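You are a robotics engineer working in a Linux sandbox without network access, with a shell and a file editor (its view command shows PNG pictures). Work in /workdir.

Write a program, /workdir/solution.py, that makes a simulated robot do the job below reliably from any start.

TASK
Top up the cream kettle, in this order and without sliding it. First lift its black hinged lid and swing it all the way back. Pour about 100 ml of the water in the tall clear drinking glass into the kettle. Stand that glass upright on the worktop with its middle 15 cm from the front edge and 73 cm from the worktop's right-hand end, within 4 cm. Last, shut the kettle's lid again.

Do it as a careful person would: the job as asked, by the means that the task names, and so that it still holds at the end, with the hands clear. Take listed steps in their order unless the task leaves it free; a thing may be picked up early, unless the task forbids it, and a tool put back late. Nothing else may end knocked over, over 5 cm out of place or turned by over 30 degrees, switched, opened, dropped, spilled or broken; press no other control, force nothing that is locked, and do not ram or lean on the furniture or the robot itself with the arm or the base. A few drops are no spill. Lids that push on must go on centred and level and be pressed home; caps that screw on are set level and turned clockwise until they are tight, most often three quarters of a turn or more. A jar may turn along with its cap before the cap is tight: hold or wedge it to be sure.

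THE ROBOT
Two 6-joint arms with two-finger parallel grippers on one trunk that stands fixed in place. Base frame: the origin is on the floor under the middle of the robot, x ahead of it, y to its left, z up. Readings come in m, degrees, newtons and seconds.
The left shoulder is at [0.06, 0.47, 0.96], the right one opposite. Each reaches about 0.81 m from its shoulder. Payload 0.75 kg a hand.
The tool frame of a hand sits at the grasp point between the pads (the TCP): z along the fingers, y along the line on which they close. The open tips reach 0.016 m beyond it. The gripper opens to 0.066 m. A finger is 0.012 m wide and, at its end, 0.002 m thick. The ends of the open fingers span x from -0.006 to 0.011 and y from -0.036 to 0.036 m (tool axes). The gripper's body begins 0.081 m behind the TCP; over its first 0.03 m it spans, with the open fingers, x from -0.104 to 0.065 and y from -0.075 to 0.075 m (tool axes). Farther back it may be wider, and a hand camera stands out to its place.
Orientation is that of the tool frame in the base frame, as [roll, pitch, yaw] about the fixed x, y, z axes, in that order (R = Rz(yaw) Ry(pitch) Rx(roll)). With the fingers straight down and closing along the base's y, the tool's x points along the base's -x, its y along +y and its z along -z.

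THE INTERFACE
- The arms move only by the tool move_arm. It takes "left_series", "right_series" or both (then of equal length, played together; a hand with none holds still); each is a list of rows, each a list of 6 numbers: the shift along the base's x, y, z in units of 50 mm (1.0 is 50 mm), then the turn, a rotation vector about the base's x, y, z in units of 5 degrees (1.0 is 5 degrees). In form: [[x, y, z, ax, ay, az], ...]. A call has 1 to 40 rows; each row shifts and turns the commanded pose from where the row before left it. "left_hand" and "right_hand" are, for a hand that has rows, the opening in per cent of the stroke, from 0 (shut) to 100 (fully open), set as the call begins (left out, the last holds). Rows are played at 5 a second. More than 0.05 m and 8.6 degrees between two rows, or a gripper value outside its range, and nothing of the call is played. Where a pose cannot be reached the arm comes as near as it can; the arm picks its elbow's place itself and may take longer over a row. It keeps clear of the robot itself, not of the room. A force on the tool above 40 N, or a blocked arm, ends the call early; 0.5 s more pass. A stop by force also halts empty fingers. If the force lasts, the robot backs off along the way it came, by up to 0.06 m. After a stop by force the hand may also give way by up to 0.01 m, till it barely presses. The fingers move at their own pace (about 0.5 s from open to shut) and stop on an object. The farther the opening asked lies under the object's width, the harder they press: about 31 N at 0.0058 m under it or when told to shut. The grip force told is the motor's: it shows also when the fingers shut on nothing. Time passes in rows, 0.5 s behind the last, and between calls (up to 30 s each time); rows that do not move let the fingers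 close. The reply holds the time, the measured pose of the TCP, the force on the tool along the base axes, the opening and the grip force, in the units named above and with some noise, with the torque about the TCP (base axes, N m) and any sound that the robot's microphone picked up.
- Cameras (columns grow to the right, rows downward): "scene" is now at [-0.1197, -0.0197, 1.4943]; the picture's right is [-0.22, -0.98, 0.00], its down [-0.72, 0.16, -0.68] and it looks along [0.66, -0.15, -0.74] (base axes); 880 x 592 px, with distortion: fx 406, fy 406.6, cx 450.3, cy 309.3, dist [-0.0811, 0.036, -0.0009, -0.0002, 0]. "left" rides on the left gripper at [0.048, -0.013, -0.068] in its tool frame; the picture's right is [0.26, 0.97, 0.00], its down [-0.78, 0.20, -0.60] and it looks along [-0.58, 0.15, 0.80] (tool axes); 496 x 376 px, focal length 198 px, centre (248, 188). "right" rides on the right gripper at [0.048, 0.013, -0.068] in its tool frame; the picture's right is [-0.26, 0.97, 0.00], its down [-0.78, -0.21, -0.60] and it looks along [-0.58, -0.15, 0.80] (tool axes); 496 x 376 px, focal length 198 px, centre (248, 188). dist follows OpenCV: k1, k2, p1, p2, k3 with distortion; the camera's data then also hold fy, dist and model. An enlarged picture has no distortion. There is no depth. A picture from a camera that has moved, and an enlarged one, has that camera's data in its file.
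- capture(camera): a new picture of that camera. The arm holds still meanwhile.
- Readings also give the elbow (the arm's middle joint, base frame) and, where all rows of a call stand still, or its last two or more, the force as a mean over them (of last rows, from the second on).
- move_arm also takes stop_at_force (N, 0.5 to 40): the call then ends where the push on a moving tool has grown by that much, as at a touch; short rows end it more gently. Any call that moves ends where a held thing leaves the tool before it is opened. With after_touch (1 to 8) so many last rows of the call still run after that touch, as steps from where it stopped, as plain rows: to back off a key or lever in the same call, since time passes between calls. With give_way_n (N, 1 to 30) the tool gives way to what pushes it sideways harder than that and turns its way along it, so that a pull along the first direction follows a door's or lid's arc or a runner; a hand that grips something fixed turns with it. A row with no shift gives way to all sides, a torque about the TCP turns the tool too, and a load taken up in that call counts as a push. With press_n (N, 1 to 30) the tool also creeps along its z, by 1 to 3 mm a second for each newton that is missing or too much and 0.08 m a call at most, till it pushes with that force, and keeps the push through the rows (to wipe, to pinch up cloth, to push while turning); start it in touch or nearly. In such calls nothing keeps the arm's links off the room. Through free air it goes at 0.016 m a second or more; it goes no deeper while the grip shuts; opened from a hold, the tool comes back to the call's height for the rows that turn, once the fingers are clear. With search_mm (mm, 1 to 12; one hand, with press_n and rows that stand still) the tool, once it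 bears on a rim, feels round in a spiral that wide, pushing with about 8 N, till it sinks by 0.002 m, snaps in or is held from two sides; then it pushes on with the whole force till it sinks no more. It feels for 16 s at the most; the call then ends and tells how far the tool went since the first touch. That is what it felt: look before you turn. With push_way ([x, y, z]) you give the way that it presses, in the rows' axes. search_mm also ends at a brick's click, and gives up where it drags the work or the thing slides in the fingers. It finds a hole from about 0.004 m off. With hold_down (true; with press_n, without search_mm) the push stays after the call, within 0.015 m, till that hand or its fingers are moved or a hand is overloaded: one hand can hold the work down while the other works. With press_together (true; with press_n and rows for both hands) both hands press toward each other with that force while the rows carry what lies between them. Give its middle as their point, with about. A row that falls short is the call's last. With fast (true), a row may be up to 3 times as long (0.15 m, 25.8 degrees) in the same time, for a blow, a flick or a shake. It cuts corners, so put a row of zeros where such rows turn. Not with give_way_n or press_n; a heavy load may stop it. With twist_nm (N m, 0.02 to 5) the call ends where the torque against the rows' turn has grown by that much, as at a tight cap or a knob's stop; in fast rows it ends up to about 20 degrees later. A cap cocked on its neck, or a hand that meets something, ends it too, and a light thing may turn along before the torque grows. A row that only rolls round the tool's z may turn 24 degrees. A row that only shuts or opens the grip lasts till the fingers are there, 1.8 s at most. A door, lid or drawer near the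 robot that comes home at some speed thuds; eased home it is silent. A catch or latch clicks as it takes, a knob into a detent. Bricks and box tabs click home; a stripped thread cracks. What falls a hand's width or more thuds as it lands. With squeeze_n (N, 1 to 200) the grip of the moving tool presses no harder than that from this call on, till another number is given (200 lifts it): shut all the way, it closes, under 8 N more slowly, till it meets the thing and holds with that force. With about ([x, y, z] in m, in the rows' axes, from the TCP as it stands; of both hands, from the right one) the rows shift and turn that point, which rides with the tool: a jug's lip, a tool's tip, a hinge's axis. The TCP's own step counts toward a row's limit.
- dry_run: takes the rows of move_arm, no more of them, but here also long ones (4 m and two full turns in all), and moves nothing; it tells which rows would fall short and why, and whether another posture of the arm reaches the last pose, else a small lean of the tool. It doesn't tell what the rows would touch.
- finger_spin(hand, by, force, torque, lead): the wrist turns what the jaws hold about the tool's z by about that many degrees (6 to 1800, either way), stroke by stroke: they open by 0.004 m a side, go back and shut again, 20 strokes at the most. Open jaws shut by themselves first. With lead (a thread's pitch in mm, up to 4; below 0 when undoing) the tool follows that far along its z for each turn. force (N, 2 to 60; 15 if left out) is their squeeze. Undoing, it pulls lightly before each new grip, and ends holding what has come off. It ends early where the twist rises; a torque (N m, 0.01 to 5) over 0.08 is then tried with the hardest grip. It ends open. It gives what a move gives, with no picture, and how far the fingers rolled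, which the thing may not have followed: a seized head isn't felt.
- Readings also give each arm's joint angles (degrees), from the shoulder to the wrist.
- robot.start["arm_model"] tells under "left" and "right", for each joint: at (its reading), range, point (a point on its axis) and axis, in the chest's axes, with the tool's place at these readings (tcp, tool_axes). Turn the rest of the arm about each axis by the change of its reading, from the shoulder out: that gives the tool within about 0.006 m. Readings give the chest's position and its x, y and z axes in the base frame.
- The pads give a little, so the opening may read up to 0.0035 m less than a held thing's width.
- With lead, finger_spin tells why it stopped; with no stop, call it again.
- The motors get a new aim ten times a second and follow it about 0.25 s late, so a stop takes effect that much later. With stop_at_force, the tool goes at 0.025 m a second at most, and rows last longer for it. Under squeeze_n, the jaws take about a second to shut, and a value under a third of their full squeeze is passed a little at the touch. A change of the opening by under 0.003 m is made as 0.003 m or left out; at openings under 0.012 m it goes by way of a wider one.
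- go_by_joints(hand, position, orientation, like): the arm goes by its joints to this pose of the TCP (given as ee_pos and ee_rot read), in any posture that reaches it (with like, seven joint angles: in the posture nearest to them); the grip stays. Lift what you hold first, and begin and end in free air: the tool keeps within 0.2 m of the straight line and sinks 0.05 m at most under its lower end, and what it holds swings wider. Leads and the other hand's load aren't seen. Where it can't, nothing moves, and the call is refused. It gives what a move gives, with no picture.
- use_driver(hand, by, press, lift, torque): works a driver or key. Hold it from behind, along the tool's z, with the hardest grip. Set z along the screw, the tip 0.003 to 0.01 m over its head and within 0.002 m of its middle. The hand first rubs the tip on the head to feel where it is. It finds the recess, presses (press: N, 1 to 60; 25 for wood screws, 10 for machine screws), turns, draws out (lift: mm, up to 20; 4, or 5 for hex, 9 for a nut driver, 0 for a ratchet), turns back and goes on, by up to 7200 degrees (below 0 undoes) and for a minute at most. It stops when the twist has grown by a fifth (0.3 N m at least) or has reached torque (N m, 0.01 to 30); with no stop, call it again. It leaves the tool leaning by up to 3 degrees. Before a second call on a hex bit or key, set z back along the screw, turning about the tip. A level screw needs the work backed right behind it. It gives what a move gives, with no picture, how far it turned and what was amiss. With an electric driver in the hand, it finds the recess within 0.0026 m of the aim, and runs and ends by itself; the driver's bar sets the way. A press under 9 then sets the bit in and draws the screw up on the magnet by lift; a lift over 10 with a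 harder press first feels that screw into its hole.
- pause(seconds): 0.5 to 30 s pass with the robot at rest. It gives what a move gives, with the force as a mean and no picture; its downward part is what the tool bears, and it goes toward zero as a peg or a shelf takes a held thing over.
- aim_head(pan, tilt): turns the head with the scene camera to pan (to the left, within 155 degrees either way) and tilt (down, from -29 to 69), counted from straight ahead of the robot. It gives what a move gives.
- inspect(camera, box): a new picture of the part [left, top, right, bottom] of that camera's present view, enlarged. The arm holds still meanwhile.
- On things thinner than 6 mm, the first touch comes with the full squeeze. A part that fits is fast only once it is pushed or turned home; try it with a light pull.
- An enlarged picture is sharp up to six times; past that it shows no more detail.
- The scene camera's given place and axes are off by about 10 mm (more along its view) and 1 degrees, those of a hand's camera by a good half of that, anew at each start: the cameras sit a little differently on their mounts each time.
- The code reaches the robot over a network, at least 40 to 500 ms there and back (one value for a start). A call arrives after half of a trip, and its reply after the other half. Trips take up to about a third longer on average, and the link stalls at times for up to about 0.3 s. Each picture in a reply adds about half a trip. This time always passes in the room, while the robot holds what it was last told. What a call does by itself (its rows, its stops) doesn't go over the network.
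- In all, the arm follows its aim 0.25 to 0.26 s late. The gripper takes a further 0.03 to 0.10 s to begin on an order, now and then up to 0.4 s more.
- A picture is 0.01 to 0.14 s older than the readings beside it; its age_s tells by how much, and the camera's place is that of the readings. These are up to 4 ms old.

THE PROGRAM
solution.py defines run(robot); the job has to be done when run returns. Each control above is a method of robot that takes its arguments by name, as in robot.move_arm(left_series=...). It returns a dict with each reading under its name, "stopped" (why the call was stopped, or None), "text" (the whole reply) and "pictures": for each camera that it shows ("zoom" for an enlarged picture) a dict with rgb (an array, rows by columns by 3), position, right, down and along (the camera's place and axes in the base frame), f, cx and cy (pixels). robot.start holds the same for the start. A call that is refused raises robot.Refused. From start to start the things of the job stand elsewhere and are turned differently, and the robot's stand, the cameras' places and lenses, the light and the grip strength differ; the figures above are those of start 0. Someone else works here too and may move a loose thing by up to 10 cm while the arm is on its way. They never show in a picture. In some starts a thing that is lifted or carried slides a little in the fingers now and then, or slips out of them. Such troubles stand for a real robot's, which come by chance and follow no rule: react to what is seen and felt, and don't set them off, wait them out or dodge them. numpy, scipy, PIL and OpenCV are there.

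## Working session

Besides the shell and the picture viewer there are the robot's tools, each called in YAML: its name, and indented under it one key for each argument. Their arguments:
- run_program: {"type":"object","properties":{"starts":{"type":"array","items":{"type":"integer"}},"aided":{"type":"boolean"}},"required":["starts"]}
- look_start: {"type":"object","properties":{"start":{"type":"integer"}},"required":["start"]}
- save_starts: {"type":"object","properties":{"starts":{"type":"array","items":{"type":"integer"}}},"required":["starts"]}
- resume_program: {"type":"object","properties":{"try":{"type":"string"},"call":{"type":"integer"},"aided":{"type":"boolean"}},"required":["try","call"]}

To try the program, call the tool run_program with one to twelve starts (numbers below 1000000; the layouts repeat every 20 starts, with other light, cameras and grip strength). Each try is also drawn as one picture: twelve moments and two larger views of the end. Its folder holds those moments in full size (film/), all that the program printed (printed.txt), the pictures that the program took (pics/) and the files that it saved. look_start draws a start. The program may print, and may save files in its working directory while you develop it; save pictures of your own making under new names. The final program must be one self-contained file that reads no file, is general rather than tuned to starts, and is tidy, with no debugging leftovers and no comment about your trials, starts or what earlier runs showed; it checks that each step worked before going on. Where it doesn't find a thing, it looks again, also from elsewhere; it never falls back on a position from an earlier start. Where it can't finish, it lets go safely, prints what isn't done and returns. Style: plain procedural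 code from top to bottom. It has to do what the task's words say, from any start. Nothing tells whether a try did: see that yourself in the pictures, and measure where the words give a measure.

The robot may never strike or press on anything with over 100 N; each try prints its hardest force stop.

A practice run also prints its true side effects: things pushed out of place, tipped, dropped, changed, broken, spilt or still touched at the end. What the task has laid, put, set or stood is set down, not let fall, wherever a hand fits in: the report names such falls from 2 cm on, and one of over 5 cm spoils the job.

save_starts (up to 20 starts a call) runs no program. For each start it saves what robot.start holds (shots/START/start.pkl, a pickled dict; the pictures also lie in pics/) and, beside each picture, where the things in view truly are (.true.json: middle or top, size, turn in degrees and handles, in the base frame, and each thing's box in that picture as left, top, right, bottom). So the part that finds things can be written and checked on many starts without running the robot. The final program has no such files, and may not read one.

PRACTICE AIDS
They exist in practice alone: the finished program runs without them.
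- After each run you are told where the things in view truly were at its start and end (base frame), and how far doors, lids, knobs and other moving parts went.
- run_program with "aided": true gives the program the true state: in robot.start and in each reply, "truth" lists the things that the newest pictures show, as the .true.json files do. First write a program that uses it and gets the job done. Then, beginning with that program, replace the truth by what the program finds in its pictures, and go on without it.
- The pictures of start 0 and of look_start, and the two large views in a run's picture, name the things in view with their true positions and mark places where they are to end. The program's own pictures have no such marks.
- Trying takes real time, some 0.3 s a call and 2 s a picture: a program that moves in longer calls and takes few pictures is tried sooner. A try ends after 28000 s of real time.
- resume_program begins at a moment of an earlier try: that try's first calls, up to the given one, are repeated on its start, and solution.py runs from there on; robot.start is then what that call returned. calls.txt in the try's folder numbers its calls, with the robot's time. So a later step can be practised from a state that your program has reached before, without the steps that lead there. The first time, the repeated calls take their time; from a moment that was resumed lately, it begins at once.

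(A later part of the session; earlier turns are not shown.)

```bash
cd /workdir && cat src/c_vision.py src/d_find.py
```

```text
# ---------------------------------------------------------------- fitting outlines to pictures
# A shape is a function of the eye's place in the shape's own frame and of one free measure.
# It returns strokes: points, directions along the outline, directions toward the brighter side,
# which points show, and whether the stroke is a thin dark line instead of an edge.
# A placing is [x, y, z, yaw, lean about x, lean about y, free measure].

def project(cam, P):
    d = np.asarray(P, float) - cam["position"]
    depth = np.maximum(d @ cam["along"], 1e-3)
    x, y = d @ cam["right"] / depth, d @ cam["down"] / depth
    if cam.get("dist") is not None:
        k1, k2, p1, p2, k3 = cam["dist"]
        r2 = np.minimum(x * x + y * y, 2.5)
        s = 1 + k1 * r2 + k2 * r2 ** 2 + k3 * r2 ** 3
        x, y = x * s + 2 * p1 * x * y + p2 * (r2 + 2 * x * x), y * s + p1 * (r2 + 2 * y * y) + 2 * p2 * x * y
    return np.stack([cam["cx"] + cam["f"] * x, cam["cy"] + cam.get("fy", cam["f"]) * y], -1)


def camera_axes(cam):
    return np.stack([cam["right"], cam["down"], cam["along"]], 1)


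def with_pose(cam, position, axes):
    return {**cam, "position": position, "right": axes[:, 0], "down": axes[:, 1], "along": axes[:, 2]}


def pixels_per_metre(cam, P):
    return cam["f"] / max(np.median((P - cam["position"]) @ cam["along"]), 0.02)


def shades(cam, blur, channels=(0, 1, 2)):
    """Log brightness, smoothed, with the masked parts blanked."""
    kept, key = cam.setdefault("shades", {}), (round(blur, 1), *channels)
    if key not in kept:
        image = np.log(cam["rgb"][..., channels].astype(np.float32).mean(2) + 20)
        kept[key] = cv2.GaussianBlur(image, (0, 0), key[0])
        if "mask" in cam:
            kept[key][cam["mask"]] = np.nan
    return kept[key]


def sample(image, uv):
    rows = np.clip(uv, -9, 9999).reshape(-1, uv.shape[-2], 2).astype(np.float32)
    return np.concatenate([cv2.remap(image, rows[k:k + 30000], None, cv2.INTER_LINEAR, borderValue=np.nan)
                           for k in range(0, len(rows), 30000)]).reshape(uv.shape[:-1])


def axes_of(placing):
    return rotation([placing[4], placing[5], 0]) @ turn(Z, placing[3])


def outline(cam, shape, placing):
    """The shape's points in the room and in the picture, their normals there, and their kinds."""
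    R = axes_of(placing)
    strokes = shape((cam["position"] - placing[:3]) @ R, placing[6])
    P, T, N = (np.concatenate([np.broadcast_to(s[k], s[0].shape) for s in strokes]) @ R.T for k in range(3))
    shows, line = (np.concatenate([np.broadcast_to(s[k], len(s[0])) for s in strokes]) for k in (3, 4))
    P = P + placing[:3]
    uv = project(cam, P)
    normal = unit(project(cam, P + 1e-3 * unit(T)) - uv)[:, ::-1] * [-1, 1]
    normal *= np.sign(((project(cam, P + 1e-3 * unit(N)) - uv) * normal).sum(1))[:, None]
    return P, uv, normal, shows, line


def contrast(cam, uv, normal, line, width, scale):
    """How strongly the picture shows the wanted edge or dark line at the pixels uv[..., point, 2]."""
    found = np.zeros(uv.shape[:-1], np.float32)
    if not line.all():
        image, at, step = shades(cam, max(0.7, width / 2)), uv[..., ~line, :], normal[~line] * max(1.0, width)
        found[..., ~line] = sample(image, at + step) - sample(image, at - step)
    if line.any():
        image, at = shades(cam, max(0.6, 0.0005 * scale), [2]), uv[..., line, :]
        step = normal[line] * max(1.8, 0.0025 * scale)
        found[..., line] = np.minimum(sample(image, at + step), sample(image, at - step)) - sample(image, at)
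    return found


def search(cam, shape, placing, shifts, width, cap=0.35):
    """Scores for the shape moved by each of the shifts: each point that should show counts for or
    against it. width is the slack in metres, cap the contrast that counts in full."""
    P, _, normal, shows, line = outline(cam, shape, placing)
    scale = pixels_per_metre(cam, P)
    if not shows.any():
        return np.zeros(len(shifts))
    P, normal, line = P[shows], normal[shows], line[shows]
    scores = []
    for part in np.array_split(shifts, len(shifts) // 8000 + 1):
        found = contrast(cam, project(cam, P + part[:, None]), normal, line, width * scale, scale) / cap
        scores.append((np.clip(np.nan_to_num(found), np.where(line, 0, -1), 1) - 0.4).sum(1))
    return np.concatenate(scores)


def fit(cam, shape, first, expected, spread, reaches):
    """Draws the shape onto the picture's edges, starting from the placing first and held to the
    expected one within the spread. Returns the placing and, for each point that should show,
    whether the picture bears it out (NaN where it is hidden or out of the picture)."""
    x, spread = np.array(first, float), np.asarray(spread, float)
    for reach in reaches:
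        P, uv, normal, shows, line = outline(cam, shape, x)
        scale = pixels_per_metre(cam, P)
        step = max(0.4, reach * scale / 20)
        offsets = np.arange(-20, 21) * step
        found = contrast(cam, uv + offsets[:, None, None] * normal, normal, line, 2 * step, scale)
        shows = shows & np.isfinite(found[20])
        found = np.nan_to_num(found)
        peak = np.clip((found * np.exp(-0.5 * (offsets[:, None] / (16 * step)) ** 2)).argmax(0), 1, 39)
        a, b, c = (found[peak + k, np.arange(len(uv))] for k in (-1, 0, 1))
        shift = offsets[peak] + step * np.clip(0.5 * (a - c) / np.minimum(a - 2 * b + c, -1e-6), -1, 1)
        target = uv + normal * shift[:, None]
        trust = np.clip(b / 0.25, 0, 1) * (b > 0.04) * shows
        slack = max(reach * scale / 4, 0.6)

        def misses(placing):
            return ((outline(cam, shape, placing)[1] - target) * normal).sum(1)

        for _ in range(3):
            miss = misses(x)
            slope = np.stack([(misses(x + 0.01 * d) - miss) * 100 for d in np.diag(spread)], 1)
            weight = trust / (2 * slack * (1 + (miss / slack) ** 2)) ** 2
            x -= spread * np.linalg.solve(slope.T @ (slope * weight[:, None]) + np.eye(len(x)),
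                                          slope.T @ (weight * miss) + (x - expected) / spread)
    return x, np.where(shows, (np.abs(misses(x)) < max(0.001 * scale, 1)) & (trust > 0.25), np.nan)


def share(borne_out):
    """The part of the points in view that the picture bears out; too few in view count as missing."""
    return np.nansum(borne_out) / max(np.isfinite(borne_out).sum(), min(0.4 * len(borne_out), 50))


def shifted(placing, shift):
    return placing + np.r_[shift, 0, 0, 0, 0]


# ---------------------------------------------------------------- shapes

def arc(radius, z, degrees):
    """Points of a level circle, the directions along it and the directions outward."""
    a = np.radians(degrees)
    out = np.stack([np.cos(a), np.sin(a), 0 * a], 1)
    return out * np.reshape(radius, (-1, 1)) + np.reshape(z, (-1, 1)) * Z, np.cross(Z, out), out


def straight(a, b, brighter, count, first=0.05, last=0.95, shows=True):
    a, b = np.array(a), np.array(b)
    return a + (b - a) * np.linspace(first, last, count)[:, None], b - a, np.array(brighter, float), shows, False


def glass_shape(eye, depth):
    """The rim, about the origin, and the water's surface this far below it."""
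    around = np.arange(0, 360, 7.5)
    return [(*arc(RIM_R, 0, around), True, True), (*arc(BORE_R, -depth, around), True, False)]


def rim_shape(eye, _):
    return glass_shape(eye, 0)[:1]


def water_shape(eye, depth):
    return glass_shape(eye, depth)[1:]


def finger_shape(eye, _):
    """The open fingers' edges, about the place that the hand camera should have on its mount."""
    strokes = []
    for s in ([1, 1, 1], [1, -1, 1]):
        top, low = np.array([0.0093, 0.0347, 0.016]) * s, np.array([-0.0006, 0.0333, 0.016]) * s
        strokes += [straight(top, np.multiply([0.0234, 0.061, -0.05], s), X, 16, 0.04, 0.4),
                    straight(low, np.multiply([-0.0231, 0.0393, -0.05], s), np.multiply([-1, -1, 0], s), 16, 0.04, 0.7),
                    straight(top - Y * s * 0.0012, low, np.multiply([0, -1, 1], s), 6, 0.2, 0.8)]
    return [(stroke[0] - [0.0475, 0, -0.0678], *stroke[1:]) for stroke in strokes]


def sight_is_free(P, eye, distance_to):
    way = P[:, None] + np.linspace(0.012, 0.2, 32)[:, None] * unit(eye - P)[:, None]
    return distance_to(way).min(1) > 0


def body_strokes(eye):
    """The cream body's two sides, and the black ring at its foot."""
    toward, away = bearing(eye), np.hypot(eye[0], eye[1])
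    z = np.linspace(0.04, 0.165, 14)
    lean = (0.0819 - 0.112 * eye[2]) / away
    strokes = []
    for s in (1, -1):
        P, _, out = arc(0.0819 - 0.112 * z, z, toward + s * np.degrees(np.arccos(np.clip(lean, -1, 1))) + 0 * z)
        strokes.append((P, Z - 0.112 * out, -out, lean < 0.9, False))
    front, low_enough = np.linspace(-60, 60, 21), eye[2] - 0.01 < 1.6 * (away - 0.07)
    return strokes + [(*arc(0.0785, 0.0145, toward + front)[:2], Z, np.cos(np.radians(front)) > lean + 0.1, False),
                      (*arc(0.0779, 0, toward + front), low_enough, False)]


def dome_strokes(eye):
    """The shut lid's outline: its flat dome behind, the steel band in front, and its straight edge."""
    around, axes = np.linspace(-128, 128, 49), np.array([0.059, 0.009])
    P, T, out = arc(axes[0], 0.198, around)
    N = unit(np.cross(T, eye - P))
    reach = unit(np.c_[(N * out).sum(1), N[:, 2]] * axes) * axes
    dome, band = arc(reach[:, 0], 0.198 + reach[:, 1], around)[0], arc(0.0589, 0.194, around)[0]
    shows, z = sees_into_spout(eye), 0.201 if eye[0] > -0.04 else 0.1955
    return [(np.where(((dome - band) * N).sum(1, keepdims=True) > 0, dome, band), T, N, True, False),
            straight([-0.043, -0.024, z], [-0.043, 0.024, z], X, 10, shows=shows),
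            *(straight([-0.0425, s * 0.032, 0.1995], [-0.0425, s * 0.04, 0.1995], -X, 4, shows=shows and eye[0] > -0.1)
              for s in (1, -1))]


def sees_into_spout(eye):
    return eye[0] < 0.1 * abs(eye[1]) or eye[2] - RIM_Z > np.hypot(eye[0], eye[1])


def spout_and_handle_strokes(eye):
    """The dark inside of the spout, and the handle."""
    strokes = [straight([-0.05, s * 0.026, 0.194], [-0.068, s * 0.0126, 0.194], [-1, s, 0], 10, shows=sees_into_spout(eye))
               for s in (1, -1)]
    bend = np.radians([0, 30, 60, 90])
    x = np.r_[0.072, 0.088, 0.1003 + 0.022 * np.sin(bend), np.linspace(0.123, 0.1263, 6), 0.097 + 0.03 * np.cos(bend)]
    z = np.r_[0.1772, 0.1782, 0.1573 + 0.022 * np.cos(bend), np.linspace(0.145, 0.0834, 6), 0.0711 - 0.03 * np.sin(bend)]
    core = np.stack([x, 0 * x, z], 1)
    T = np.gradient(core, axis=0)
    for s in (1, -1):
        out = s * unit(np.cross(T, eye - core))
        P = core + 0.0111 * out
        shows = sight_is_free(P, eye, lambda Q: to_corner(np.hypot(Q[..., 0], Q[..., 1]) - 0.083 + 0.1 * Q[..., 2],
                                                          Q[..., 2] - 0.204))
        strokes.append((P, T, out, shows, False))
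    return strokes


def lid_edge(radius, z, front):
    """Points round the lid at one height, which is cut straight in front, as for arc."""
    side, half = np.linspace(50, np.degrees(np.arccos(front / radius)) - 2, 14), np.sqrt(radius ** 2 - front ** 2)
    cut = np.broadcast_arrays(*straight([front, -half, z], [front, half, z], -X, 14)[:3])
    return [np.vstack(pair) for pair in zip(arc(radius, z, np.r_[-side, side]), cut)]


def lid_strokes(eye, lid):
    """The lid's own outline when it stands at this angle: its rounded edge, or the plug under it."""
    swing = turn(Y, lid)
    (edge, T, out), plug = lid_edge(0.0565, 0.198, -0.038), lid_edge(0.051, 0.189, -0.034)[0]
    N = unit(np.cross(T, (eye - HINGE) @ swing + HINGE - edge))
    N *= np.sign((N * out).sum(1))[:, None]
    edge = edge + 0.002 * N
    P = np.where(((edge - plug) * N).sum(1, keepdims=True) > 0, edge, plug)
    return [((P - HINGE) @ swing.T + HINGE, T @ swing.T, N @ swing.T, True, False)]


def about_top(strokes):
    return [(stroke[0] - Z * RIM_Z, *stroke[1:]) for stroke in strokes]


def kettle_shape(eye, lid):
    """The kettle about the middle of its mouth, with the lid at this angle."""
    eye = eye + Z * RIM_Z
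    strokes = body_strokes(eye) + spout_and_handle_strokes(eye)
    if lid < 20:
        return about_top(strokes + dome_strokes(eye))
    strokes.append((*arc(MOUTH_R, 0.1945, np.linspace(-128, 128, 49)), True, False))
    strokes = [(P, T, N, shows & sight_is_free(P, eye, lambda Q: to_lid(Q, LID_OPEN) - 0.003), line)
               for P, T, N, shows, line in strokes]
    return about_top(strokes + lid_strokes(eye, lid))


def jug_shape(eye, _):
    """What looks alike however the kettle is turned: its body, and the dark top's near edge."""
    eye = eye + Z * RIM_Z
    return about_top(body_strokes(eye) + [(*arc(0.058, 0.1935, bearing(eye) + np.linspace(-70, 70, 15)), True, False)])


def fittings_shape(eye, lid):
    """What tells how the kettle is turned."""
    eye = eye + Z * RIM_Z
    return about_top(spout_and_handle_strokes(eye) + (lid_strokes(eye, lid) if lid >= 20 else dome_strokes(eye)[1:]))


# ---------------------------------------------------------------- finding things in pictures

def remounted(cam, error):
    """The head camera with the error of its mount, a shift and a turn in its own axes, made good."""
    A = camera_axes(cam)
    return with_pose(cam, cam["position"] + A @ error[:3], A @ rotation(error[3:]))


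def top_view(cam, xs, ys, channels=(0, 1, 2)):
    """The picture as seen from straight above the worktop; rows go along x, columns along y."""
    return sample(shades(cam, 0.6, channels), project(cam, grid(xs, ys, [WORKTOP_Z]).reshape(len(xs), len(ys), 3)))


def worktop_corner(cam):
    """The front edge, a dark band between the orange cupboards and the top, and the right end."""
    xs, ys = np.arange(0.1, 0.55, 0.002), np.arange(-0.3, 0.2, 0.005)
    light = np.ma.median(np.ma.masked_invalid(top_view(cam, xs, ys)), 1)
    orange = np.ma.median(np.ma.masked_invalid(top_view(cam, xs, ys, [0]) - top_view(cam, xs, ys, [2])), 1)
    band = (light[20:] - light[16:-4] + light[:-20] - light[4:-16] + 3 * (orange[:-20] - orange[20:])).filled(0)
    k = band.argmax() + 10
    k += (light[k + 2:k + 22] - light[k:k + 20]).argmax() + 1
    edge = xs[k] - 0.015
    xs, ys = edge + np.arange(0.03, 0.25, 0.004), np.arange(-0.85, -0.3, 0.002)
    light = np.ma.median(np.ma.masked_invalid(top_view(cam, xs, ys)), 0)
    orange = np.ma.median(np.ma.masked_invalid(top_view(cam, xs, ys, [0]) - top_view(cam, xs, ys, [2])), 0)
    step = (light[6:] - light[:-6] + 2 * (orange[6:] - orange[:-6])).filled(0)
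    return (edge, ys[step.argmax() + 3]) if band.max() > 0.4 and step.max() > 0.15 else None


def head_mount_error(cams):
    """The error of the head camera's mount under which its pictures of the worktop agree."""
    xs, ys = np.arange(0.3, 0.7, 0.002), np.arange(-0.55, 0.6, 0.002)
    views = [top_view(cam, xs, ys) for cam in cams]
    grain = [np.uint8(np.clip(128 + 500 * np.nan_to_num(v - cv2.GaussianBlur(v, (0, 0), 4)), 0, 255)) for v in views]
    matches = []
    for i in range(len(cams)):
        both = cv2.erode(np.uint8(np.isfinite(views[i] + views[i - 1])), np.ones((41, 41)), borderValue=0)
        here = cv2.goodFeaturesToTrack(grain[i], 400, 0.002, 10, mask=both)
        if here is not None:
            there, tracked, _ = cv2.calcOpticalFlowPyrLK(grain[i], grain[i - 1], here, None)
            matches.append([(cam, (np.c_[[xs[0], ys[0]] + 0.002 * px[:, 0, ::-1], np.full(len(px), WORKTOP_Z)]
                                   - cam["position"])[tracked[:, 0] > 0] @ camera_axes(cam))
                            for cam, px in ((cams[i], here), (cams[i - 1], there))])

    def misses(error, slack):
        out = [error / spread]
        for (first, a), (second, b) in matches:
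            first, second = remounted(first, error), remounted(second, error)
            ray = a @ camera_axes(first).T
            seen = (first["position"] + ray * (WORKTOP_Z - first["position"][2]) / ray[:, 2:]
                    - second["position"]) @ camera_axes(second)
            out.append((seen[:, :2] / seen[:, 2:] - b[:, :2] / b[:, 2:]).ravel() * second["f"] / slack)
        return np.concatenate(out)

    error, spread = np.zeros(6), np.array([0.01, 0.01, 0.015, 1, 1, 1])
    for slack in (3, 1, 0.4, 0.25):
        error = least_squares(misses, error, loss="cauchy", x_scale=spread, args=(slack,)).x
    return error


def likely_places(cam, room, shape, height, step, count):
    """The best few places on the worktop for a round shape at this height, best first."""
    shifts = grid(np.arange(0.02, 0.4, step), np.arange(-0.06, 0.06, step), [0])
    middles = [np.array([room["edge"], y, WORKTOP_Z + height]) for y in room["end"] + np.arange(0.06, 1.0, 0.12)]
    scores = np.concatenate([search(cam, shape, np.r_[m, 0, 0, 0, 0], shifts, step) for m in middles])
    places = np.concatenate([m + shifts for m in middles])
    found = []
    for _ in range(count):
        found.append(places[scores.argmax()])
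        scores[np.linalg.norm(places - found[-1], axis=1) < 0.04] = -np.inf
    return found


def kettle_in_zoom(cam, top, lid):
    """The kettle's placing near this place of its mouth, and the share of its outline that shows."""
    spread = [0.02, 0.02, 0.004, 10, 0.4, 0.4, 0.01]
    x = np.r_[top, 0, 0, 0, lid]
    x = fit(cam, jug_shape, x, x, spread, (0.012, 0.006, 0.003))[0]
    turns = [np.r_[x[:3], yaw, x[4:]] for yaw in np.arange(-180, 180, 4)]
    x = max(turns, key=lambda t: search(cam, fittings_shape, t, np.zeros((1, 3)), 0.004)[0])
    spread[6] = 8 if lid else 0.01
    x, borne_out = fit(cam, kettle_shape, x, np.r_[top, x[3], 0, 0, lid], spread, (0.012, 0.008, 0.005, 0.003, 0.002))
    return x, share(borne_out)


def around(cam, place, span, step, distances):
    """Shifts within the span across the line of sight to this place, at these distances along it."""
    ahead = unit(place - cam["position"])
    across = unit(np.cross(ahead, Z))
    sideways = np.arange(-span, span + 1e-6, step)
    return grid(sideways, sideways, distances) @ [across, np.cross(ahead, across), ahead]


def without_arms(cam, balls):
    """The enlarged picture with all that is black and lies near these balls masked."""
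    light = cv2.GaussianBlur(cam["rgb"].mean(2).astype(np.float32), (0, 0), 2)
    near = np.zeros(light.shape, np.uint8)
    for middle, radius in balls:
        if (middle - cam["position"]) @ cam["along"] > 0.1:
            reach = (radius + 0.02) * pixels_per_metre(cam, middle[None])
            cv2.circle(near, [int(v) for v in project(cam, middle)], int(reach), 1, -1)
    dark = near * (light < 0.5 * np.percentile(light, 70))
    dark = cv2.dilate(cv2.erode(dark, np.ones((11, 11))), np.ones((23, 23)))
    return {**cam, "mask": dark > 0, "shades": {}}


def rim_in_zoom(cam, expected, span, lean):
    """The placing of a glass whose rim lies within the span of the expected one, and leans from it
    by about so many degrees; and the share of the rim that shows. The picture says little of its distance."""
    shifts = around(cam, expected[:3], span, 0.001, [0])
    x = shifted(expected, shifts[search(cam, rim_shape, expected, shifts, 0.001).argmax()])
    x, borne_out = fit(cam, rim_shape, x, x, [0.0015] * 3 + [1, lean, lean, 1], (0.003, 0.002, 0.0015, 0.001))
    return x, share(borne_out)


def water_in_zoom(cam, x, lean, depths):
    """How far below the rim of the upright glass x the water lies, and the share of its edge that shows."""
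    across = unit(np.cross(x[:3] - cam["position"], Z))
    down = -axes_of(x)[:, 2]
    shifts = grid(np.linspace(-0.002, 0.002, 9) * lean, np.arange(*depths, 0.001)) @ [across, down]
    x = np.r_[x[:6], 0]
    x[6] = shifts[search(cam, water_shape, x, shifts, 0.001, 0.2).argmax()] @ down
    x, borne_out = fit(cam, glass_shape, x, x, [0.003] * 3 + [1, lean, lean, 0.05], (0.004, 0.003, 0.002, 0.001))
    return x, share(np.split(borne_out, 2)[1])


def glass_from_hand(cam, expected, span, lean):
    """The same from a hand camera, for a glass whose water level is known. Either ring is sought
    first, and then the other for every lean that the glass may seem to have."""
    shifts = around(cam, expected[:3], span, 0.0015, np.linspace(-span, span, 11))
    leans = grid(*[np.linspace(-2.4, 2.4, 21) * lean] * 2, [0])
    sways = np.cross(np.radians(leans), axes_of(expected)[:, 2]) * expected[6]
    fits = []
    for first, second, way in ((rim_shape, water_shape, -1), (water_shape, rim_shape, 1)):
        x = shifted(expected, shifts[search(cam, first, expected, shifts, 0.0015, 0.25).argmax()])
        x = fit(cam, first, x, expected, [span] * 3 + [0.01, 0.01, 0.01, 1e-4], (0.003, 0.002))[0]
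        k = (search(cam, second, x, way * sways, 0.0015, 0.25) - ((leans / lean) ** 2).sum(1) / 2).argmax()
        x = x + np.r_[sways[k] * (way > 0), 0, leans[k, :2], 0]
        x, borne_out = fit(cam, glass_shape, x, expected, [span] * 3 + [1, lean, lean, 0.002], (0.004, 0.003, 0.002, 0.001))
        fits.append((x, *(share(half) for half in np.split(borne_out, 2))))
    return max(fits, key=lambda f: f[1] + f[2])


def nominal_mount(hand):
    """Where the hand camera should sit in the tool frame, and its axes there."""
    side = INWARD[hand]
    right = unit([-0.2588 * side, 0.9659, 0])
    along = unit([-0.5760, -0.1543 * side, 0.8027])
    along = unit(along - right * (along @ right))
    return np.array([0.0475, 0.0131 * side, -0.0678]), np.stack([right, np.cross(along, right), along], 1)


def hand_mount(hand, picture):
    """The hand camera's true place and axes in the tool frame, from the open fingers in its
    picture, and the share of their edges that bears this out."""
    place, axes = nominal_mount(hand)
    cam = with_pose({**picture, "shades": {}}, place, axes)
    expected = np.r_[place * [1, 0, 1], 0, 0, 0, 0]
    shifts = grid(*[np.arange(-0.024, 0.0241, 0.002)] * 3)
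    x = shifted(expected, shifts[search(cam, finger_shape, expected, shifts, 0.002, 0.6).argmax()])
    x, borne_out = fit(cam, finger_shape, x, expected, [0.005] * 3 + [0.4] * 4, (0.004, 0.002, 0.001))
    return expected[:3] + axes_of(x).T @ (place - x[:3]), axes_of(x).T @ axes, share(borne_out)


def from_hand(hand, picture, mount):
    """A hand camera's picture with its true mount, and with the open fingers masked."""
    place, axes = nominal_mount(hand)
    R = camera_axes(picture) @ axes.T
    tcp = picture["position"] - R @ place
    cam = with_pose(picture, tcp + R @ mount[0], R @ mount[1])
    finger = np.array([[.0115, .0347, .018], [-.002, .032, .018], [-.025, .037, -.05], [-.02, .09, -.05],
                       [.03, .07, -.045], [.021, .048, -.02]])
    mask = np.zeros(picture["rgb"].shape[:2], np.uint8)
    for s in (1, -1):
        cv2.fillPoly(mask, [np.int32(project(cam, tcp + finger * [1, s, 1] @ R.T))], 1)
    return {**cam, "mask": mask > 0, "shades": {}}


def kettle_from_hand(cam, expected):
    """The kettle's placing as a hand camera sees it, and the share of its outline that shows."""
    shifts = grid(*[np.arange(-0.03, 0.0301, 0.003)] * 3)
    x = shifted(expected, shifts[search(cam, kettle_shape, expected, shifts, 0.003).argmax()])
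    x, borne_out = fit(cam, kettle_shape, x, expected, [0.02] * 3 + [3.5] * 3 + [0.01], (0.012, 0.008, 0.005, 0.003, 0.002))
    return x, share(borne_out)
```

```bash
cd /workdir && cat src/e_move.py src/z_dbg.py
```

```text
# ---------------------------------------------------------------- moving and looking

def call(bot, name, **arguments):
    """Calls the robot, and keeps its readings and what it heard."""
    try:
        reply = getattr(bot["robot"], name)(**arguments)
    except bot["robot"].Refused as refusal:
        raise Trouble(f"{name} was refused: {refusal}") from refusal
    bot["now"] = {**bot["now"], **reply}
    bot["heard"] += "".join(line for line in reply["text"].splitlines() if "heard" in line)
    return reply


def pose(bot, hand):
    return (np.array(bot["now"][hand + "_ee_pos"]),
            Rotation.from_euler("xyz", bot["now"][hand + "_ee_rot"], degrees=True).as_matrix())


def joints(bot, hand):
    return np.delete(bot["now"][hand + "_joint angles"], 2)


def posture_of(bot, hand):
    return int(joints(bot, hand)[4] < 0)


def width(bot, hand):
    return bot["now"][hand + "_gripper_width"]


def against_friction(bot, hand, p, R):
    """The path with each joint sent ahead by its play wherever it turns back, and by its sag."""
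    q, _, wrist, _ = arm_joints(hand, p, R)
    q, held_out = q[posture_of(bot, hand)], np.linalg.norm((wrist - SHOULDER[hand])[:, :2], axis=1)
    p, R, first = p.copy(), R.copy(), bot["play"][hand]
    for k in range(1, len(p)):
        bot["play"][hand] = np.clip(bot["play"][hand] + np.clip((q[k] - q[k - 1]) / 0.03, -1, 1), -1, 1)
        lead = JOINT_PLAY * (bot["play"][hand] - first)
        lead[1] -= SHOULDER_SAG * (held_out[k] - held_out[0])
        plain, ahead = arm_pose(hand, q[k]), arm_pose(hand, q[k] + lead)
        p[k], R[k] = p[k] + ahead[0] - plain[0], ahead[1] @ plain[1].T @ R[k]
    return p, R


def play(bot, hand, p, R, speed, rate, **options):
    """Takes the tool from where it is through the poses, easing in and out. speed and rate are the
    metres and degrees that a row may have. Returns why it was stopped, or None."""
    here, axes = pose(bot, hand)
    p, R = np.vstack([here, p]), np.concatenate([axes[None], np.reshape(R, (-1, 3, 3))])
    shifts, turns = np.diff(p, axis=0), turn_between(R[:-1], R[1:])
    effort = np.maximum(np.linalg.norm(shifts, axis=1) / speed, np.linalg.norm(turns, axis=1) / rate) + 1e-6
    count = int(effort.sum()) + 3
    pace = np.minimum(np.minimum(np.arange(count) + 1, count - np.arange(count)), 3)
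    pace = np.r_[0, pace, [0] * min(count // 5, 3)]
    at = np.interp(np.cumsum(pace) / pace.sum() * effort.sum(), np.cumsum(np.r_[0, effort]), np.arange(len(p)))
    k = np.minimum(at.astype(int), len(shifts) - 1)
    part = (at - k)[:, None]
    P, Q = against_friction(bot, hand, p[k] + part * shifts[k], rotation(part * turns[k]) @ R[k])
    rows = np.hstack([np.diff(P, axis=0) / 0.05, turn_between(Q[:-1], Q[1:]) / 5])
    for first in range(0, len(rows), 40):
        stopped = call(bot, "move_arm", **{hand + "_series": rows[first:first + 40].tolist()}, **options)["stopped"]
        if stopped:
            bot["play"][hand] = np.array([0, 1, 1, 0, 0, 0.0])
            return stopped
    dbg_move(bot, hand, here, axes, p[-1], R[-1])


def follow(bot, hand, p, R, speed=0.03, rate=6.0):
    """The same for a move that has to reach its end."""
    stopped = play(bot, hand, p, R, speed, rate)
    if stopped:
        raise Trouble(f"the {hand} arm was stopped: {stopped}")
    if np.linalg.norm(pose(bot, hand)[0] - np.reshape(p, (-1, 3))[-1]) > 0.035:
        raise Trouble(f"the {hand} arm did not get where it was sent")


def settle(bot, hand, p, R, within=(3, 3, 3), tries=4, speed=0.012):
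    """Goes to the pose, to within so many millimetres along each of the tool's axes."""
    for _ in range(tries):
        here, axes = pose(bot, hand)
        if (1000 * np.abs((p - here) @ R) < within).all() and np.linalg.norm(turn_between(axes, R)) < 1.5:
            break
        follow(bot, hand, p, R, speed, 4.0)


def set_grip(bot, hand, opening):
    call(bot, "move_arm", **{hand + "_series": [[0.0] * 6] * 4, hand + "_hand": opening})


def balls_of(bot, hand):
    """The arm as it stands, as a list of middles and radii."""
    return list(zip(*arm_balls(hand, *pose(bot, hand), hand_balls(width(bot, hand)))))


def go_by_joints(bot, hand, q):
    p, R = arm_pose(hand, q)
    bot["play"][hand] = np.clip(bot["play"][hand] + q - joints(bot, hand), -1, 1)
    call(bot, "go_by_joints", hand=hand, position=p.tolist(), like=np.insert(q, 2, 0).tolist(),
         orientation=Rotation.from_matrix(R).as_euler("xyz", degrees=True).tolist())


def travel(bot, room, hand, end, posture, opening):
    """Moves an empty hand through free air to the pose. If its wrist has to be set another way for
    that, this is done first with the arm folded; where there is no direct way, by a straight wrist."""
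    set_grip(bot, hand, opening)
    wanted = folded(arm_joints(hand, *end)[0][posture])
    if np.abs(wanted - joints(bot, hand))[3:].max() > 60 or wanted[4] * joints(bot, hand)[4] < 0:
        fold(bot, room, hand)
        try:
            go_by_joints(bot, hand, wanted)
        except Trouble:
            dbg('REFUSED', joints(bot, hand), wanted)
            for q in (folded(joints(bot, hand)), wanted):
                go_by_joints(bot, hand, np.r_[q[:4], 8 * np.sign(q[4]), q[5]])
            go_by_joints(bot, hand, wanted)
    fly(bot, room, hand, end)


def fly(bot, room, hand, end, hold=None):
    balls = hand_balls(width(bot, hand)) if hold is None else loaded_balls(hold)
    route = plan_route(room, hand, posture_of(bot, hand), pose(bot, hand), end, balls, balls_of(bot, OTHER[hand]))
    if route is None:
        raise Trouble(f"the {hand} arm has no clear way")
    follow(bot, hand, route[0][1:], route[1][1:], 0.03 if hold is None else 0.022)


def is_folded(bot, hand):
    return np.abs(folded(joints(bot, hand)) - joints(bot, hand)).max() < 25


def fold(bot, room, hand):
    """Takes an empty hand up and back, clear of the work and of the head camera's view."""
    if not is_folded(bot, hand):
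        fly(bot, room, hand, arm_pose(hand, folded(joints(bot, hand))))


def head_picture(bot):
    bot["view"] = remounted(call(bot, "capture", camera="scene")["pictures"]["scene"], bot["head"])
    return bot["view"]


def aim_head(bot, pan, tilt):
    call(bot, "aim_head", pan=float(pan), tilt=float(tilt))
    return head_picture(bot)


def head_zoom(bot, place, reach):
    """An enlarged picture of all within the reach of this place."""
    for _ in range(2):
        view = bot["view"]
        middle, half = project(view, place), reach * pixels_per_metre(view, place[None])
        size = np.array(view["rgb"].shape[1::-1])
        if (middle > half).all() and (middle < size - half).all():
            break
        way = unit(place - view["position"])
        aim_head(bot, bearing(way), np.clip(-np.degrees(np.arcsin(way[2])), -25, 65))
    box = np.r_[np.maximum(middle - half, 0), np.minimum(middle + half, size)]
    return remounted(call(bot, "inspect", camera="scene", box=[int(v) for v in box])["pictures"]["zoom"], bot["head"])


def hand_picture(bot, hand):
    return from_hand(hand, call(bot, "capture", camera=hand)["pictures"][hand], bot["mount"][hand])


def offset_of(bot, hand, seen, expected):
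    """How far the tool's read place lies from its true one, and the turn from its true axes to its
    read ones, given where its camera sees a thing whose true placing is the expected one."""
    turned = axes_of(seen) @ axes_of(expected).T
    here = pose(bot, hand)[0]
    return here - expected[:3] - turned.T @ (here - seen[:3]), turned


_n=[0]; _calls=[0]; _log=[]
_call=call
def call(bot,name,**a):
    _calls[0]+=1; r=_call(bot,name,**a)
    if r.get('stopped'): dbg('STOPPED',name,r['stopped'])
    return r
def dbg(*a,pic=None):
    np.set_printoptions(suppress=True,precision=4,linewidth=200)
    t=' '.join((str(round(float(v),3)) if isinstance(v,(float,np.floating)) else str(v)) for v in a).replace('np.float64','').replace('array','')
    if pic:
        _n[0]+=1; cam,shape,x=pic; im=np.clip(255*(cam['rgb']/255)**0.75,0,255).astype(np.uint8)
        if shape:
            P,uv,n,shows,line=outline(cam,shape,x)
            for u in uv[shows]:
                if np.all(np.abs(u)<5000): cv2.circle(im,tuple(int(v) for v in np.round(u*16)),int(im.shape[1]/32),(0,255,0),-1,cv2.LINE_AA,4)
        cv2.imwrite(f'd{_n[0]:02d}_{a[0].replace(" ","_")}.jpg',im[...,::-1]); t=f'd{_n[0]:02d} '+t
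        import pickle; pickle.dump(({k:(np.uint8(v) if k=='rgb' else v) for k,v in cam.items() if k!='shades'},x,_calls[0]),open(f'd{_n[0]:02d}.pkl','wb'))
    with open('log.txt','a') as f: f.write(f'[{_calls[0]}] {t}\n')
def dbg_move(bot,hand,p0,R0,p,R):
    k=posture_of(bot,hand); q0,q1,q=(arm_joints(hand,*x)[0][k] for x in ((p0,R0),(p,R),pose(bot,hand)))
    with open('moves.txt','a') as f: f.write(f"[{_calls[0]}] {hand} d {np.linalg.norm(p-p0)*1000:.0f} err {((pose(bot,hand)[0]-p)*1000).round(1)} q {q.round()[:3]} dq {(q1-q0).round(1)} qerr {(q-q1).round(2)} F {np.linalg.norm(bot['now'][hand+'_ft_force']):.0f} spare {arm_joints(hand,p,R)[3]*1000:.0f}\n")
```

```bash
cd /workdir && cat src/f_job.py
```

```text
# ---------------------------------------------------------------- the steps of the job

HEAD_POSES = ((-10, 38), (-25, 45), (10, 45), (-15, 28))


def calibrate_hand(bot, hand):
    """Finds how the hand camera is mounted, turning the hand till its fingers show against a light ground."""
    mounts = [hand_mount(hand, bot["robot"].start["pictures"][hand])]
    while mounts[-1][2] < 0.85 and len(mounts) < 4:
        here, R = pose(bot, hand)
        follow(bot, hand, here + Z * 0.01, turn(Z, 25 * INWARD[hand]) @ R)
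        mounts.append(hand_mount(hand, call(bot, "capture", camera=hand)["pictures"][hand]))
    dbg('mount', hand, [((m[0] - nominal_mount(hand)[0]).round(4), round(float(m[2]), 2)) for m in mounts])
    return max(mounts, key=lambda mount: mount[2])


def survey(bot):
    """Calibrates the head camera and finds the worktop's corner."""
    cams = [aim_head(bot, *aim) for aim in ((15, 56), (-25, 56), HEAD_POSES[0])]
    bot["head"] = head_mount_error(cams)
    bot["view"] = remounted(cams[2], bot["head"])
    corner = worktop_corner(remounted(cams[1], bot["head"]))
    for aim in HEAD_POSES:
        corner = corner or worktop_corner(aim_head(bot, aim[0] - 10, aim[1] + 15))
    if not corner:
        raise Trouble("the worktop's corner was not found")
    dbg('corner', corner, 'head', bot['head'])
    return {"edge": corner[0], "end": corner[1], "eye": bot["view"]["position"], "lid": 0.0, "glass": None}


def views(bot):
    """A new picture, and then more from other head poses for as long as they are asked for."""
    yield head_picture(bot)
    for aim in HEAD_POSES[::-1]:
        yield aim_head(bot, *aim)


def find_kettle(bot, room):
    bot["heard"] = ""
    for view in views(bot):
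        for top in likely_places(view, room, jug_shape, RIM_Z, 0.005, 2):
            zoom = head_zoom(bot, top - Z * 0.05, 0.18)
            fits = [kettle_in_zoom(zoom, top, lid) for lid in (0, LID_OPEN)]
            x, shown = max(fits, key=lambda f: f[1])
            dbg('kettle', x, [f[1] for f in fits], pic=(zoom, kettle_shape, x))
            if shown > 0.5:
                room.update(kettle=np.r_[x[:2], WORKTOP_Z], yaw=x[3], lid=min(round(x[6]), LID_OPEN))
                return
    raise Trouble("the kettle was not found")


def find_glass(bot, room):
    for view in views(bot):
        for rim in likely_places(view, room, rim_shape, GLASS_H, 0.002, 3):
            zoom = head_zoom(bot, rim - Z * 0.06, 0.1)
            x, rim_shown = rim_in_zoom(zoom, np.r_[rim, 0, 0, 0, 0], 0.006, 0.5)
            x, water_shown = water_in_zoom(zoom, x, 0.5, (0.02, GLASS_H - FLOOR_H))
            dbg('glass', x, rim_shown, water_shown, volume_at(x[6]), pic=(zoom, glass_shape, x))
            if rim_shown > 0.5 and water_shown > 0.4:
                foot = np.r_[x[:2], WORKTOP_Z]
                room.update(glass=foot, stood=foot, depth=x[6])
                return
    raise Trouble("the glass was not found")


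def kettle_placing(room):
    return np.r_[room["kettle"] + Z * RIM_Z, room["yaw"], 0, 0, room["lid"]]


def check_kettle(bot, room, hand):
    """Makes sure that the kettle still stands where it was, with its lid up."""
    expected = kettle_placing(room)
    zoom = without_arms(head_zoom(bot, expected[:3] - Z * 0.05, 0.18), balls_of(bot, hand))
    x, borne_out = fit(zoom, kettle_shape, expected, expected, [0.005] * 3 + [3, 0.4, 0.4, 3], (0.006, 0.003, 0.002))
    dbg('kettle check', x - expected, share(borne_out), share(borne_out[-42:]), pic=({**zoom, 'rgb': zoom['rgb'] * np.where(zoom['mask'][..., None], [1, .5, .5], 1)}, kettle_shape, x))
    if np.nanmean(np.r_[borne_out, 1, 1, 1]) < 0.4 or np.linalg.norm((x - expected)[:2]) > 0.008 or "click" in bot["heard"]:
        raise Trouble("the kettle is not as it was")


def arm_error(hand, posture, looks, expected):
    """What has to be added to the arm's read poses so that all its looks show the kettle where it is.
    A look holds the tool's read place and axes, and the kettle's placing as it was seen."""
    p, R, seen, axes = (np.array(part) for part in zip(*[(*look, axes_of(look[2])) for look in looks]))
    spread = np.repeat([0.8, 2.5, 0.005, 0.7], 3)

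    def misses(error):
        true_p, true_R = displaced(hand, posture, p, R, error)
        turned = true_R @ flip(R)
        return np.r_[error / spread / 2, (true_p + apply(turned, seen[:, :3] - p) - expected[:3]).ravel() / 0.001,
                     turn_between(axes_of(expected), turned @ axes).ravel() / 0.6]

    return least_squares(misses, np.zeros(12), loss="soft_l1", x_scale=spread).x


def rehearse_swing(bot, room, hand, option, posture):
    """Takes the open hand backward along the first part of the lid's swing, clear of the kettle,
    and learns the arm's error from looks at the kettle on the way."""
    expected, looks, error = kettle_placing(room), [], np.zeros(12)
    p, R = aloof(*knob_path(room, option, np.linspace(45, 0, 13)))
    travel(bot, room, hand, (p[0], R[0]), posture, 100)
    for k in range(0, len(p), 4):
        if k:
            follow(bot, hand, *displaced(hand, posture, p[k - 3:k + 1], R[k - 3:k + 1], -error), 0.012, 4.0)
        cam = hand_picture(bot, hand)
        seen, shown = kettle_from_hand(cam, expected)
        if shown > 0.6:
            looks.append((*pose(bot, hand), seen))
            error = arm_error(hand, posture, looks, expected)
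        off, turned = offset_of(bot, hand, seen, expected)
        dbg('knob look', hand, 45 - 3.75 * k, shown, off, turn_between(np.eye(3), turned), joints(bot, hand), pic=(cam, kettle_shape, seen))
    if shown <= 0.6:
        raise Trouble("the kettle is not where it was")
    dbg('arm error', error, [((displaced(hand, posture, l[0], l[1], error)[0] + displaced(hand, posture, l[0], l[1], error)[1] @ l[1].T @ (l[2][:3] - l[0]) - expected[:3]) * 1000).round(1) for l in looks])
    return error


def open_lid(bot, room):
    """Lifts the lid by its knob and swings it back, in short steps that each make up for the last.
    The hand stops just short of the lid's stop, onto which the lid then sinks."""
    hand, option, posture = choose_hand(room, plan_opening)
    error = rehearse_swing(bot, room, hand, option, posture)
    angles = np.r_[0, 2.5, 5, 9, np.linspace(15, LID_OPEN - 1.5, 10)]
    p, R = displaced(hand, posture, *knob_path(room, option, angles), -error)
    settle(bot, hand, p[0], R[0], (2, 1, 2.5))
    set_grip(bot, hand, 0)
    dbg('knob grip', width(bot, hand), (pose(bot, hand)[0] - p[0]) @ R[0] * 1000, option)
    if not 0.017 < width(bot, hand) < 0.03:
        raise Trouble("the lid's knob was missed")
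    p = p + R @ ((pose(bot, hand)[0] - p[0]) @ R[0])
    for k in range(1, len(p)):
        follow(bot, hand, p[k], R[k], 0.005, 3.0)
    set_grip(bot, hand, 100)
    room["lid"] = LID_OPEN
    here, R = pose(bot, hand)
    follow(bot, hand, here - R[:, 2] * 0.06 + R[:, 0] * 0.025, R)
    fold(bot, room, hand)


def shut_lid(bot, room):
    """Tips the lid forward with the fingertips, which cannot drag the kettle, till it sinks shut."""
    hand, option, posture = choose_hand(room, plan_shutting)
    p, R = sweep_path(room, option)
    travel(bot, room, hand, (p[0], R[0]), posture, 0)
    check_kettle(bot, room, hand)
    follow(bot, hand, p, R, 0.007)
    room["lid"] = 0
    dbg('shut', hand, option, bot['heard'])
    fold(bot, room, hand)


def azimuth_at(room, grip, foot):
    score, azimuth = (part[grip[2], 0] for part in side_access(room, *grip[:2], foot[None]))
    if not np.isfinite(score):
        raise Trouble("the glass's place is out of reach")
    return azimuth


def take_glass(bot, room, grip):
    """Lines the open fingers up with the standing glass, grips it and lifts it."""
    hand, foot = grip[0], room["glass"]
    azimuth = azimuth_at(room, grip, foot)
    p, R = side_path(foot, azimuth)
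    travel(bot, room, hand, (p[0], R[0]), grip[2], 100)
    expected = np.r_[foot + Z * GLASS_H, 0, 0, 0, room["depth"]]
    seen = expected
    for k, span, lean, least in ((1, 0.027, 4, 0.9), (1, 0.009, 1, 0.45), (2, 0.009, 1, 0.45)):
        cam = hand_picture(bot, hand)
        seen, rim_shown, water_shown = glass_from_hand(cam, np.r_[seen[:6], expected[6]], span, lean)
        off, turned = offset_of(bot, hand, seen, expected)
        dbg('glass look', hand, rim_shown, water_shown, off, turn_between(np.eye(3), turned), seen[6], pic=(cam, glass_shape, seen))
        if rim_shown + water_shown < least:
            raise Trouble("the glass is not where it was")
        settle(bot, hand, p[k] + off, turned @ R[k], (3, 1, 3), 4 if k == 1 else 2)
    dbg('at glass', (pose(bot, hand)[0] - p[2] - off) @ R[2], bot['now'][hand + '_ft_force'])
    set_grip(bot, hand, 0)
    dbg('glass grip', width(bot, hand), bot['now'][hand + '_grasp_force'])
    if not holds_glass(bot, hand):
        raise Trouble("the glass was missed")
    here, R = pose(bot, hand)
    bot.update(grip=grip, hold=(R.T @ (foot - here), R.T @ turn(Z, azimuth)))
    look_at_held_glass(bot, WORKTOP_Z + GLASS_H)
    room["glass"] = None
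    follow(bot, hand, here + Z * LIFT, R, 0.008)


def holds_glass(bot, hand):
    return 0.05 < width(bot, hand) < 0.0645


def look_at_held_glass(bot, rim_height=None):
    """Measures how the upright glass lies in the hand; its distance too, if the rim's height is known.
    Returns the picture and the placing, or None."""
    hand, (foot, axes) = bot["grip"][0], bot["hold"]
    if not holds_glass(bot, hand):
        raise Trouble("the glass slipped out")
    p, R = pose(bot, hand)
    zoom = without_arms(head_zoom(bot, p + R @ (foot + axes[:, 2] * 0.09), 0.105), balls_of(bot, hand))
    p, R = pose(bot, hand)
    rim, axes = p + R @ (foot + axes[:, 2] * GLASS_H), R @ axes
    x, shown = rim_in_zoom(zoom, np.r_[rim, 0, swing_between(Z, axes[:, 2])[:2], 0], 0.025, 2)
    axis = axes_of(x)[:, 2]
    if rim_height:
        sight = x[:3] - zoom["position"]
        x, axis = shifted(x, sight * (rim_height - x[2]) / sight[2]), Z
    dbg('held', hand, (x[:3] - rim) * 1000, swing_between(axes[:, 2], axis), shown, width(bot, hand), pic=(zoom, rim_shape, x))
    if shown < 0.5:
        return None
    bot["hold"] = R.T @ (x[:3] - axis * GLASS_H - p), R.T @ rotation(swing_between(axes[:, 2], axis)) @ axes
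    return zoom, x


def hover(bot, room, foot):
    """Brings the glass to just above this place, and returns its axes there."""
    hand = bot["grip"][0]
    axes = turn(Z, azimuth_at(room, bot["grip"], foot))
    fly(bot, room, hand, carrying(bot["hold"], foot + Z * LIFT, axes), bot["hold"])
    look_at_held_glass(bot)
    settle(bot, hand, *carrying(bot["hold"], foot + Z * 0.015, axes), tries=2)
    return axes


def put_glass(bot, room, foot):
    """Stands the glass on the worktop, lets go and takes the hand away."""
    hand = bot["grip"][0]
    axes = hover(bot, room, foot)
    look_at_held_glass(bot)
    follow(bot, hand, *carrying(bot["hold"], foot + Z * 0.003, axes), 0.004)
    dbg('near', pose(bot, hand)[0] - carrying(bot["hold"], foot, axes)[0], bot['now'][hand + '_ft_force'])
    play(bot, hand, *carrying(bot["hold"], foot - Z * 0.01, axes), 0.003, 2.0, stop_at_force=7)
    dbg('down', pose(bot, hand)[0] - carrying(bot["hold"], foot, axes)[0], bot['now'][hand + '_ft_force'])
    room["glass"] = foot
    let_go(bot, room, hand)
    fold(bot, room, hand)


def let_go(bot, room, hand):
    """Opens the hand and draws it straight back."""
    set_grip(bot, hand, 100)
    bot["grip"] = None
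    here, R = pose(bot, hand)
    follow(bot, hand, here - turn(Z, bearing(R[:, 2]))[:, 0] * 0.06 + Z * 0.01, R, 0.01)


def poured(room):
    return room["full"] - volume_at(room["depth"])


def tilt_of_glass(bot):
    return np.degrees(np.arccos((pose(bot, bot["grip"][0])[1] @ bot["hold"][1])[2, 2]))


def tip_glass(bot, room, option, tilt):
    """Tilts the glass over the kettle as far as this, lets the water run, and rights it again.
    Returns the tilt that was reached."""
    hand, hold = bot["grip"][0], bot["hold"]
    brim = min(tilt_that_leaves(volume_at(room["depth"])), tilt) - 6
    try:
        follow(bot, hand, *pour_path(room, hold, option, np.linspace(0, brim, 20)), 0.02, 5.0)
        p, R = pour_path(room, hold, option, np.linspace(brim, tilt, 8))
        follow(bot, hand, p, R, 0.004, 1.0)
        dbg('pouring', tilt, pic=(head_zoom(bot, room['kettle'] + Z * .2, .18), None, None))
        call(bot, "pause", seconds=2.0)
        dbg('tilt', tilt, 'reached', tilt_of_glass(bot), pose(bot, hand)[0] - p[-1], bot['heard'])
        return tilt_of_glass(bot)
    finally:
        follow(bot, hand, *pour_path(room, hold, option, np.linspace(tilt_of_glass(bot), 0, 24)[1:]), 0.02, 5.0)


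def pour(bot, room):
    """Pours what is missing, going by the tilt, and then reads the water level above the worktop."""
    hand = bot["grip"][0]
    score, option = plan_pour(room, bot["grip"], bot["hold"])
    if option is None:
        raise Trouble("the kettle cannot be reached with the glass")
    dbg('pour plan', score, option)
    fly(bot, room, hand, [part[0] for part in pour_path(room, bot["hold"], option, [0])], bot["hold"])
    check_kettle(bot, room, hand)
    look_at_held_glass(bot)
    reached = tip_glass(bot, room, option, tilt_that_leaves(room["full"] - POUR_ML + 3) + room["lag"])
    likely = depth_of(held_at_tilt(reached - room["lag"]))
    room["depth"] = max(room["depth"], likely)
    hover(bot, room, room["stood"])
    look = look_at_held_glass(bot)
    if look:
        zoom, x = look
        x, shown = water_in_zoom(zoom, x, 1, (likely - 0.015, min(likely + 0.012, GLASS_H - FLOOR_H)))
        dbg('level', shown, 'likely', volume_at(likely), 'seen', volume_at(x[6]), pic=({**zoom, 'rgb': zoom['rgb'] * np.where(zoom['mask'][..., None], [1, .5, .5], 1)}, glass_shape, x))
        if shown > 0.4:
            room["depth"] = x[6]
            room["lag"] = reached - tilt_that_leaves(volume_at(x[6]))
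    dbg('poured', poured(room), 'lag', room['lag'])


def next_step(bot, room):
    """Looks round and does what is due. Returns True once nothing is left to do."""
    find_kettle(bot, room)
    find_glass(bot, room)
    room.setdefault("full", volume_at(room["depth"]))
    to_pour = poured(room) < POUR_ML - 20
    dbg('STEP poured', poured(room), 'lid', room['lid'], 'to goal', room['glass'] - goal_of(room))
    if to_pour and not room["lid"]:
        open_lid(bot, room)
    elif to_pour and room["lid"] < LID_OPEN - 4:
        shut_lid(bot, room)
    elif to_pour or np.linalg.norm(room["glass"] - goal_of(room)) > 0.02:
        grip, foot = plan_carry(room, to_pour)
        take_glass(bot, room, grip)
        if foot is None:
            for _ in range(3):
                if poured(room) < POUR_ML - 12:
                    pour(bot, room)
            _, foot = plan_carry(room, False, grip)
        put_glass(bot, room, foot)
    elif room["lid"]:
        shut_lid(bot, room)
    else:
        return True


def recover(bot, room):
    """Stands a held glass back where it was taken, and takes both hands clear."""
    if bot["grip"] and holds_glass(bot, bot["grip"][0]):
        put_glass(bot, room, room["stood"])
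    for hand in HANDS:
        if not is_folded(bot, hand):
            let_go(bot, room, hand)
            dbg('recover', pic=(head_picture(bot), None, None))
            here, R = pose(bot, hand)
            follow(bot, hand, here + Z * np.clip(WORKTOP_Z + 0.26 - here[2], 0.01, 0.16), R, 0.02)
            fold(bot, room, hand)


def run(robot):
    bot = {"robot": robot, "now": robot.start, "heard": "", "head": np.zeros(6), "grip": None,
           "play": {hand: np.zeros(6) for hand in HANDS}}
    room = survey(bot)
    bot["mount"] = {hand: calibrate_hand(bot, hand) for hand in HANDS}
    room.update(lag=0.0)
    troubles = 0
    for _ in range(14):
        try:
            if next_step(bot, room):
                print("done")
                return
        except Trouble as trouble:
            dbg('TROUBLE', trouble, pic=(head_picture(bot), None, None))
            print(trouble)
            troubles += 1
            if troubles > 3: return
            try:
                recover(bot, room)
            except Trouble as trouble:
                dbg('TROUBLE IN RECOVERY', trouble); return
```

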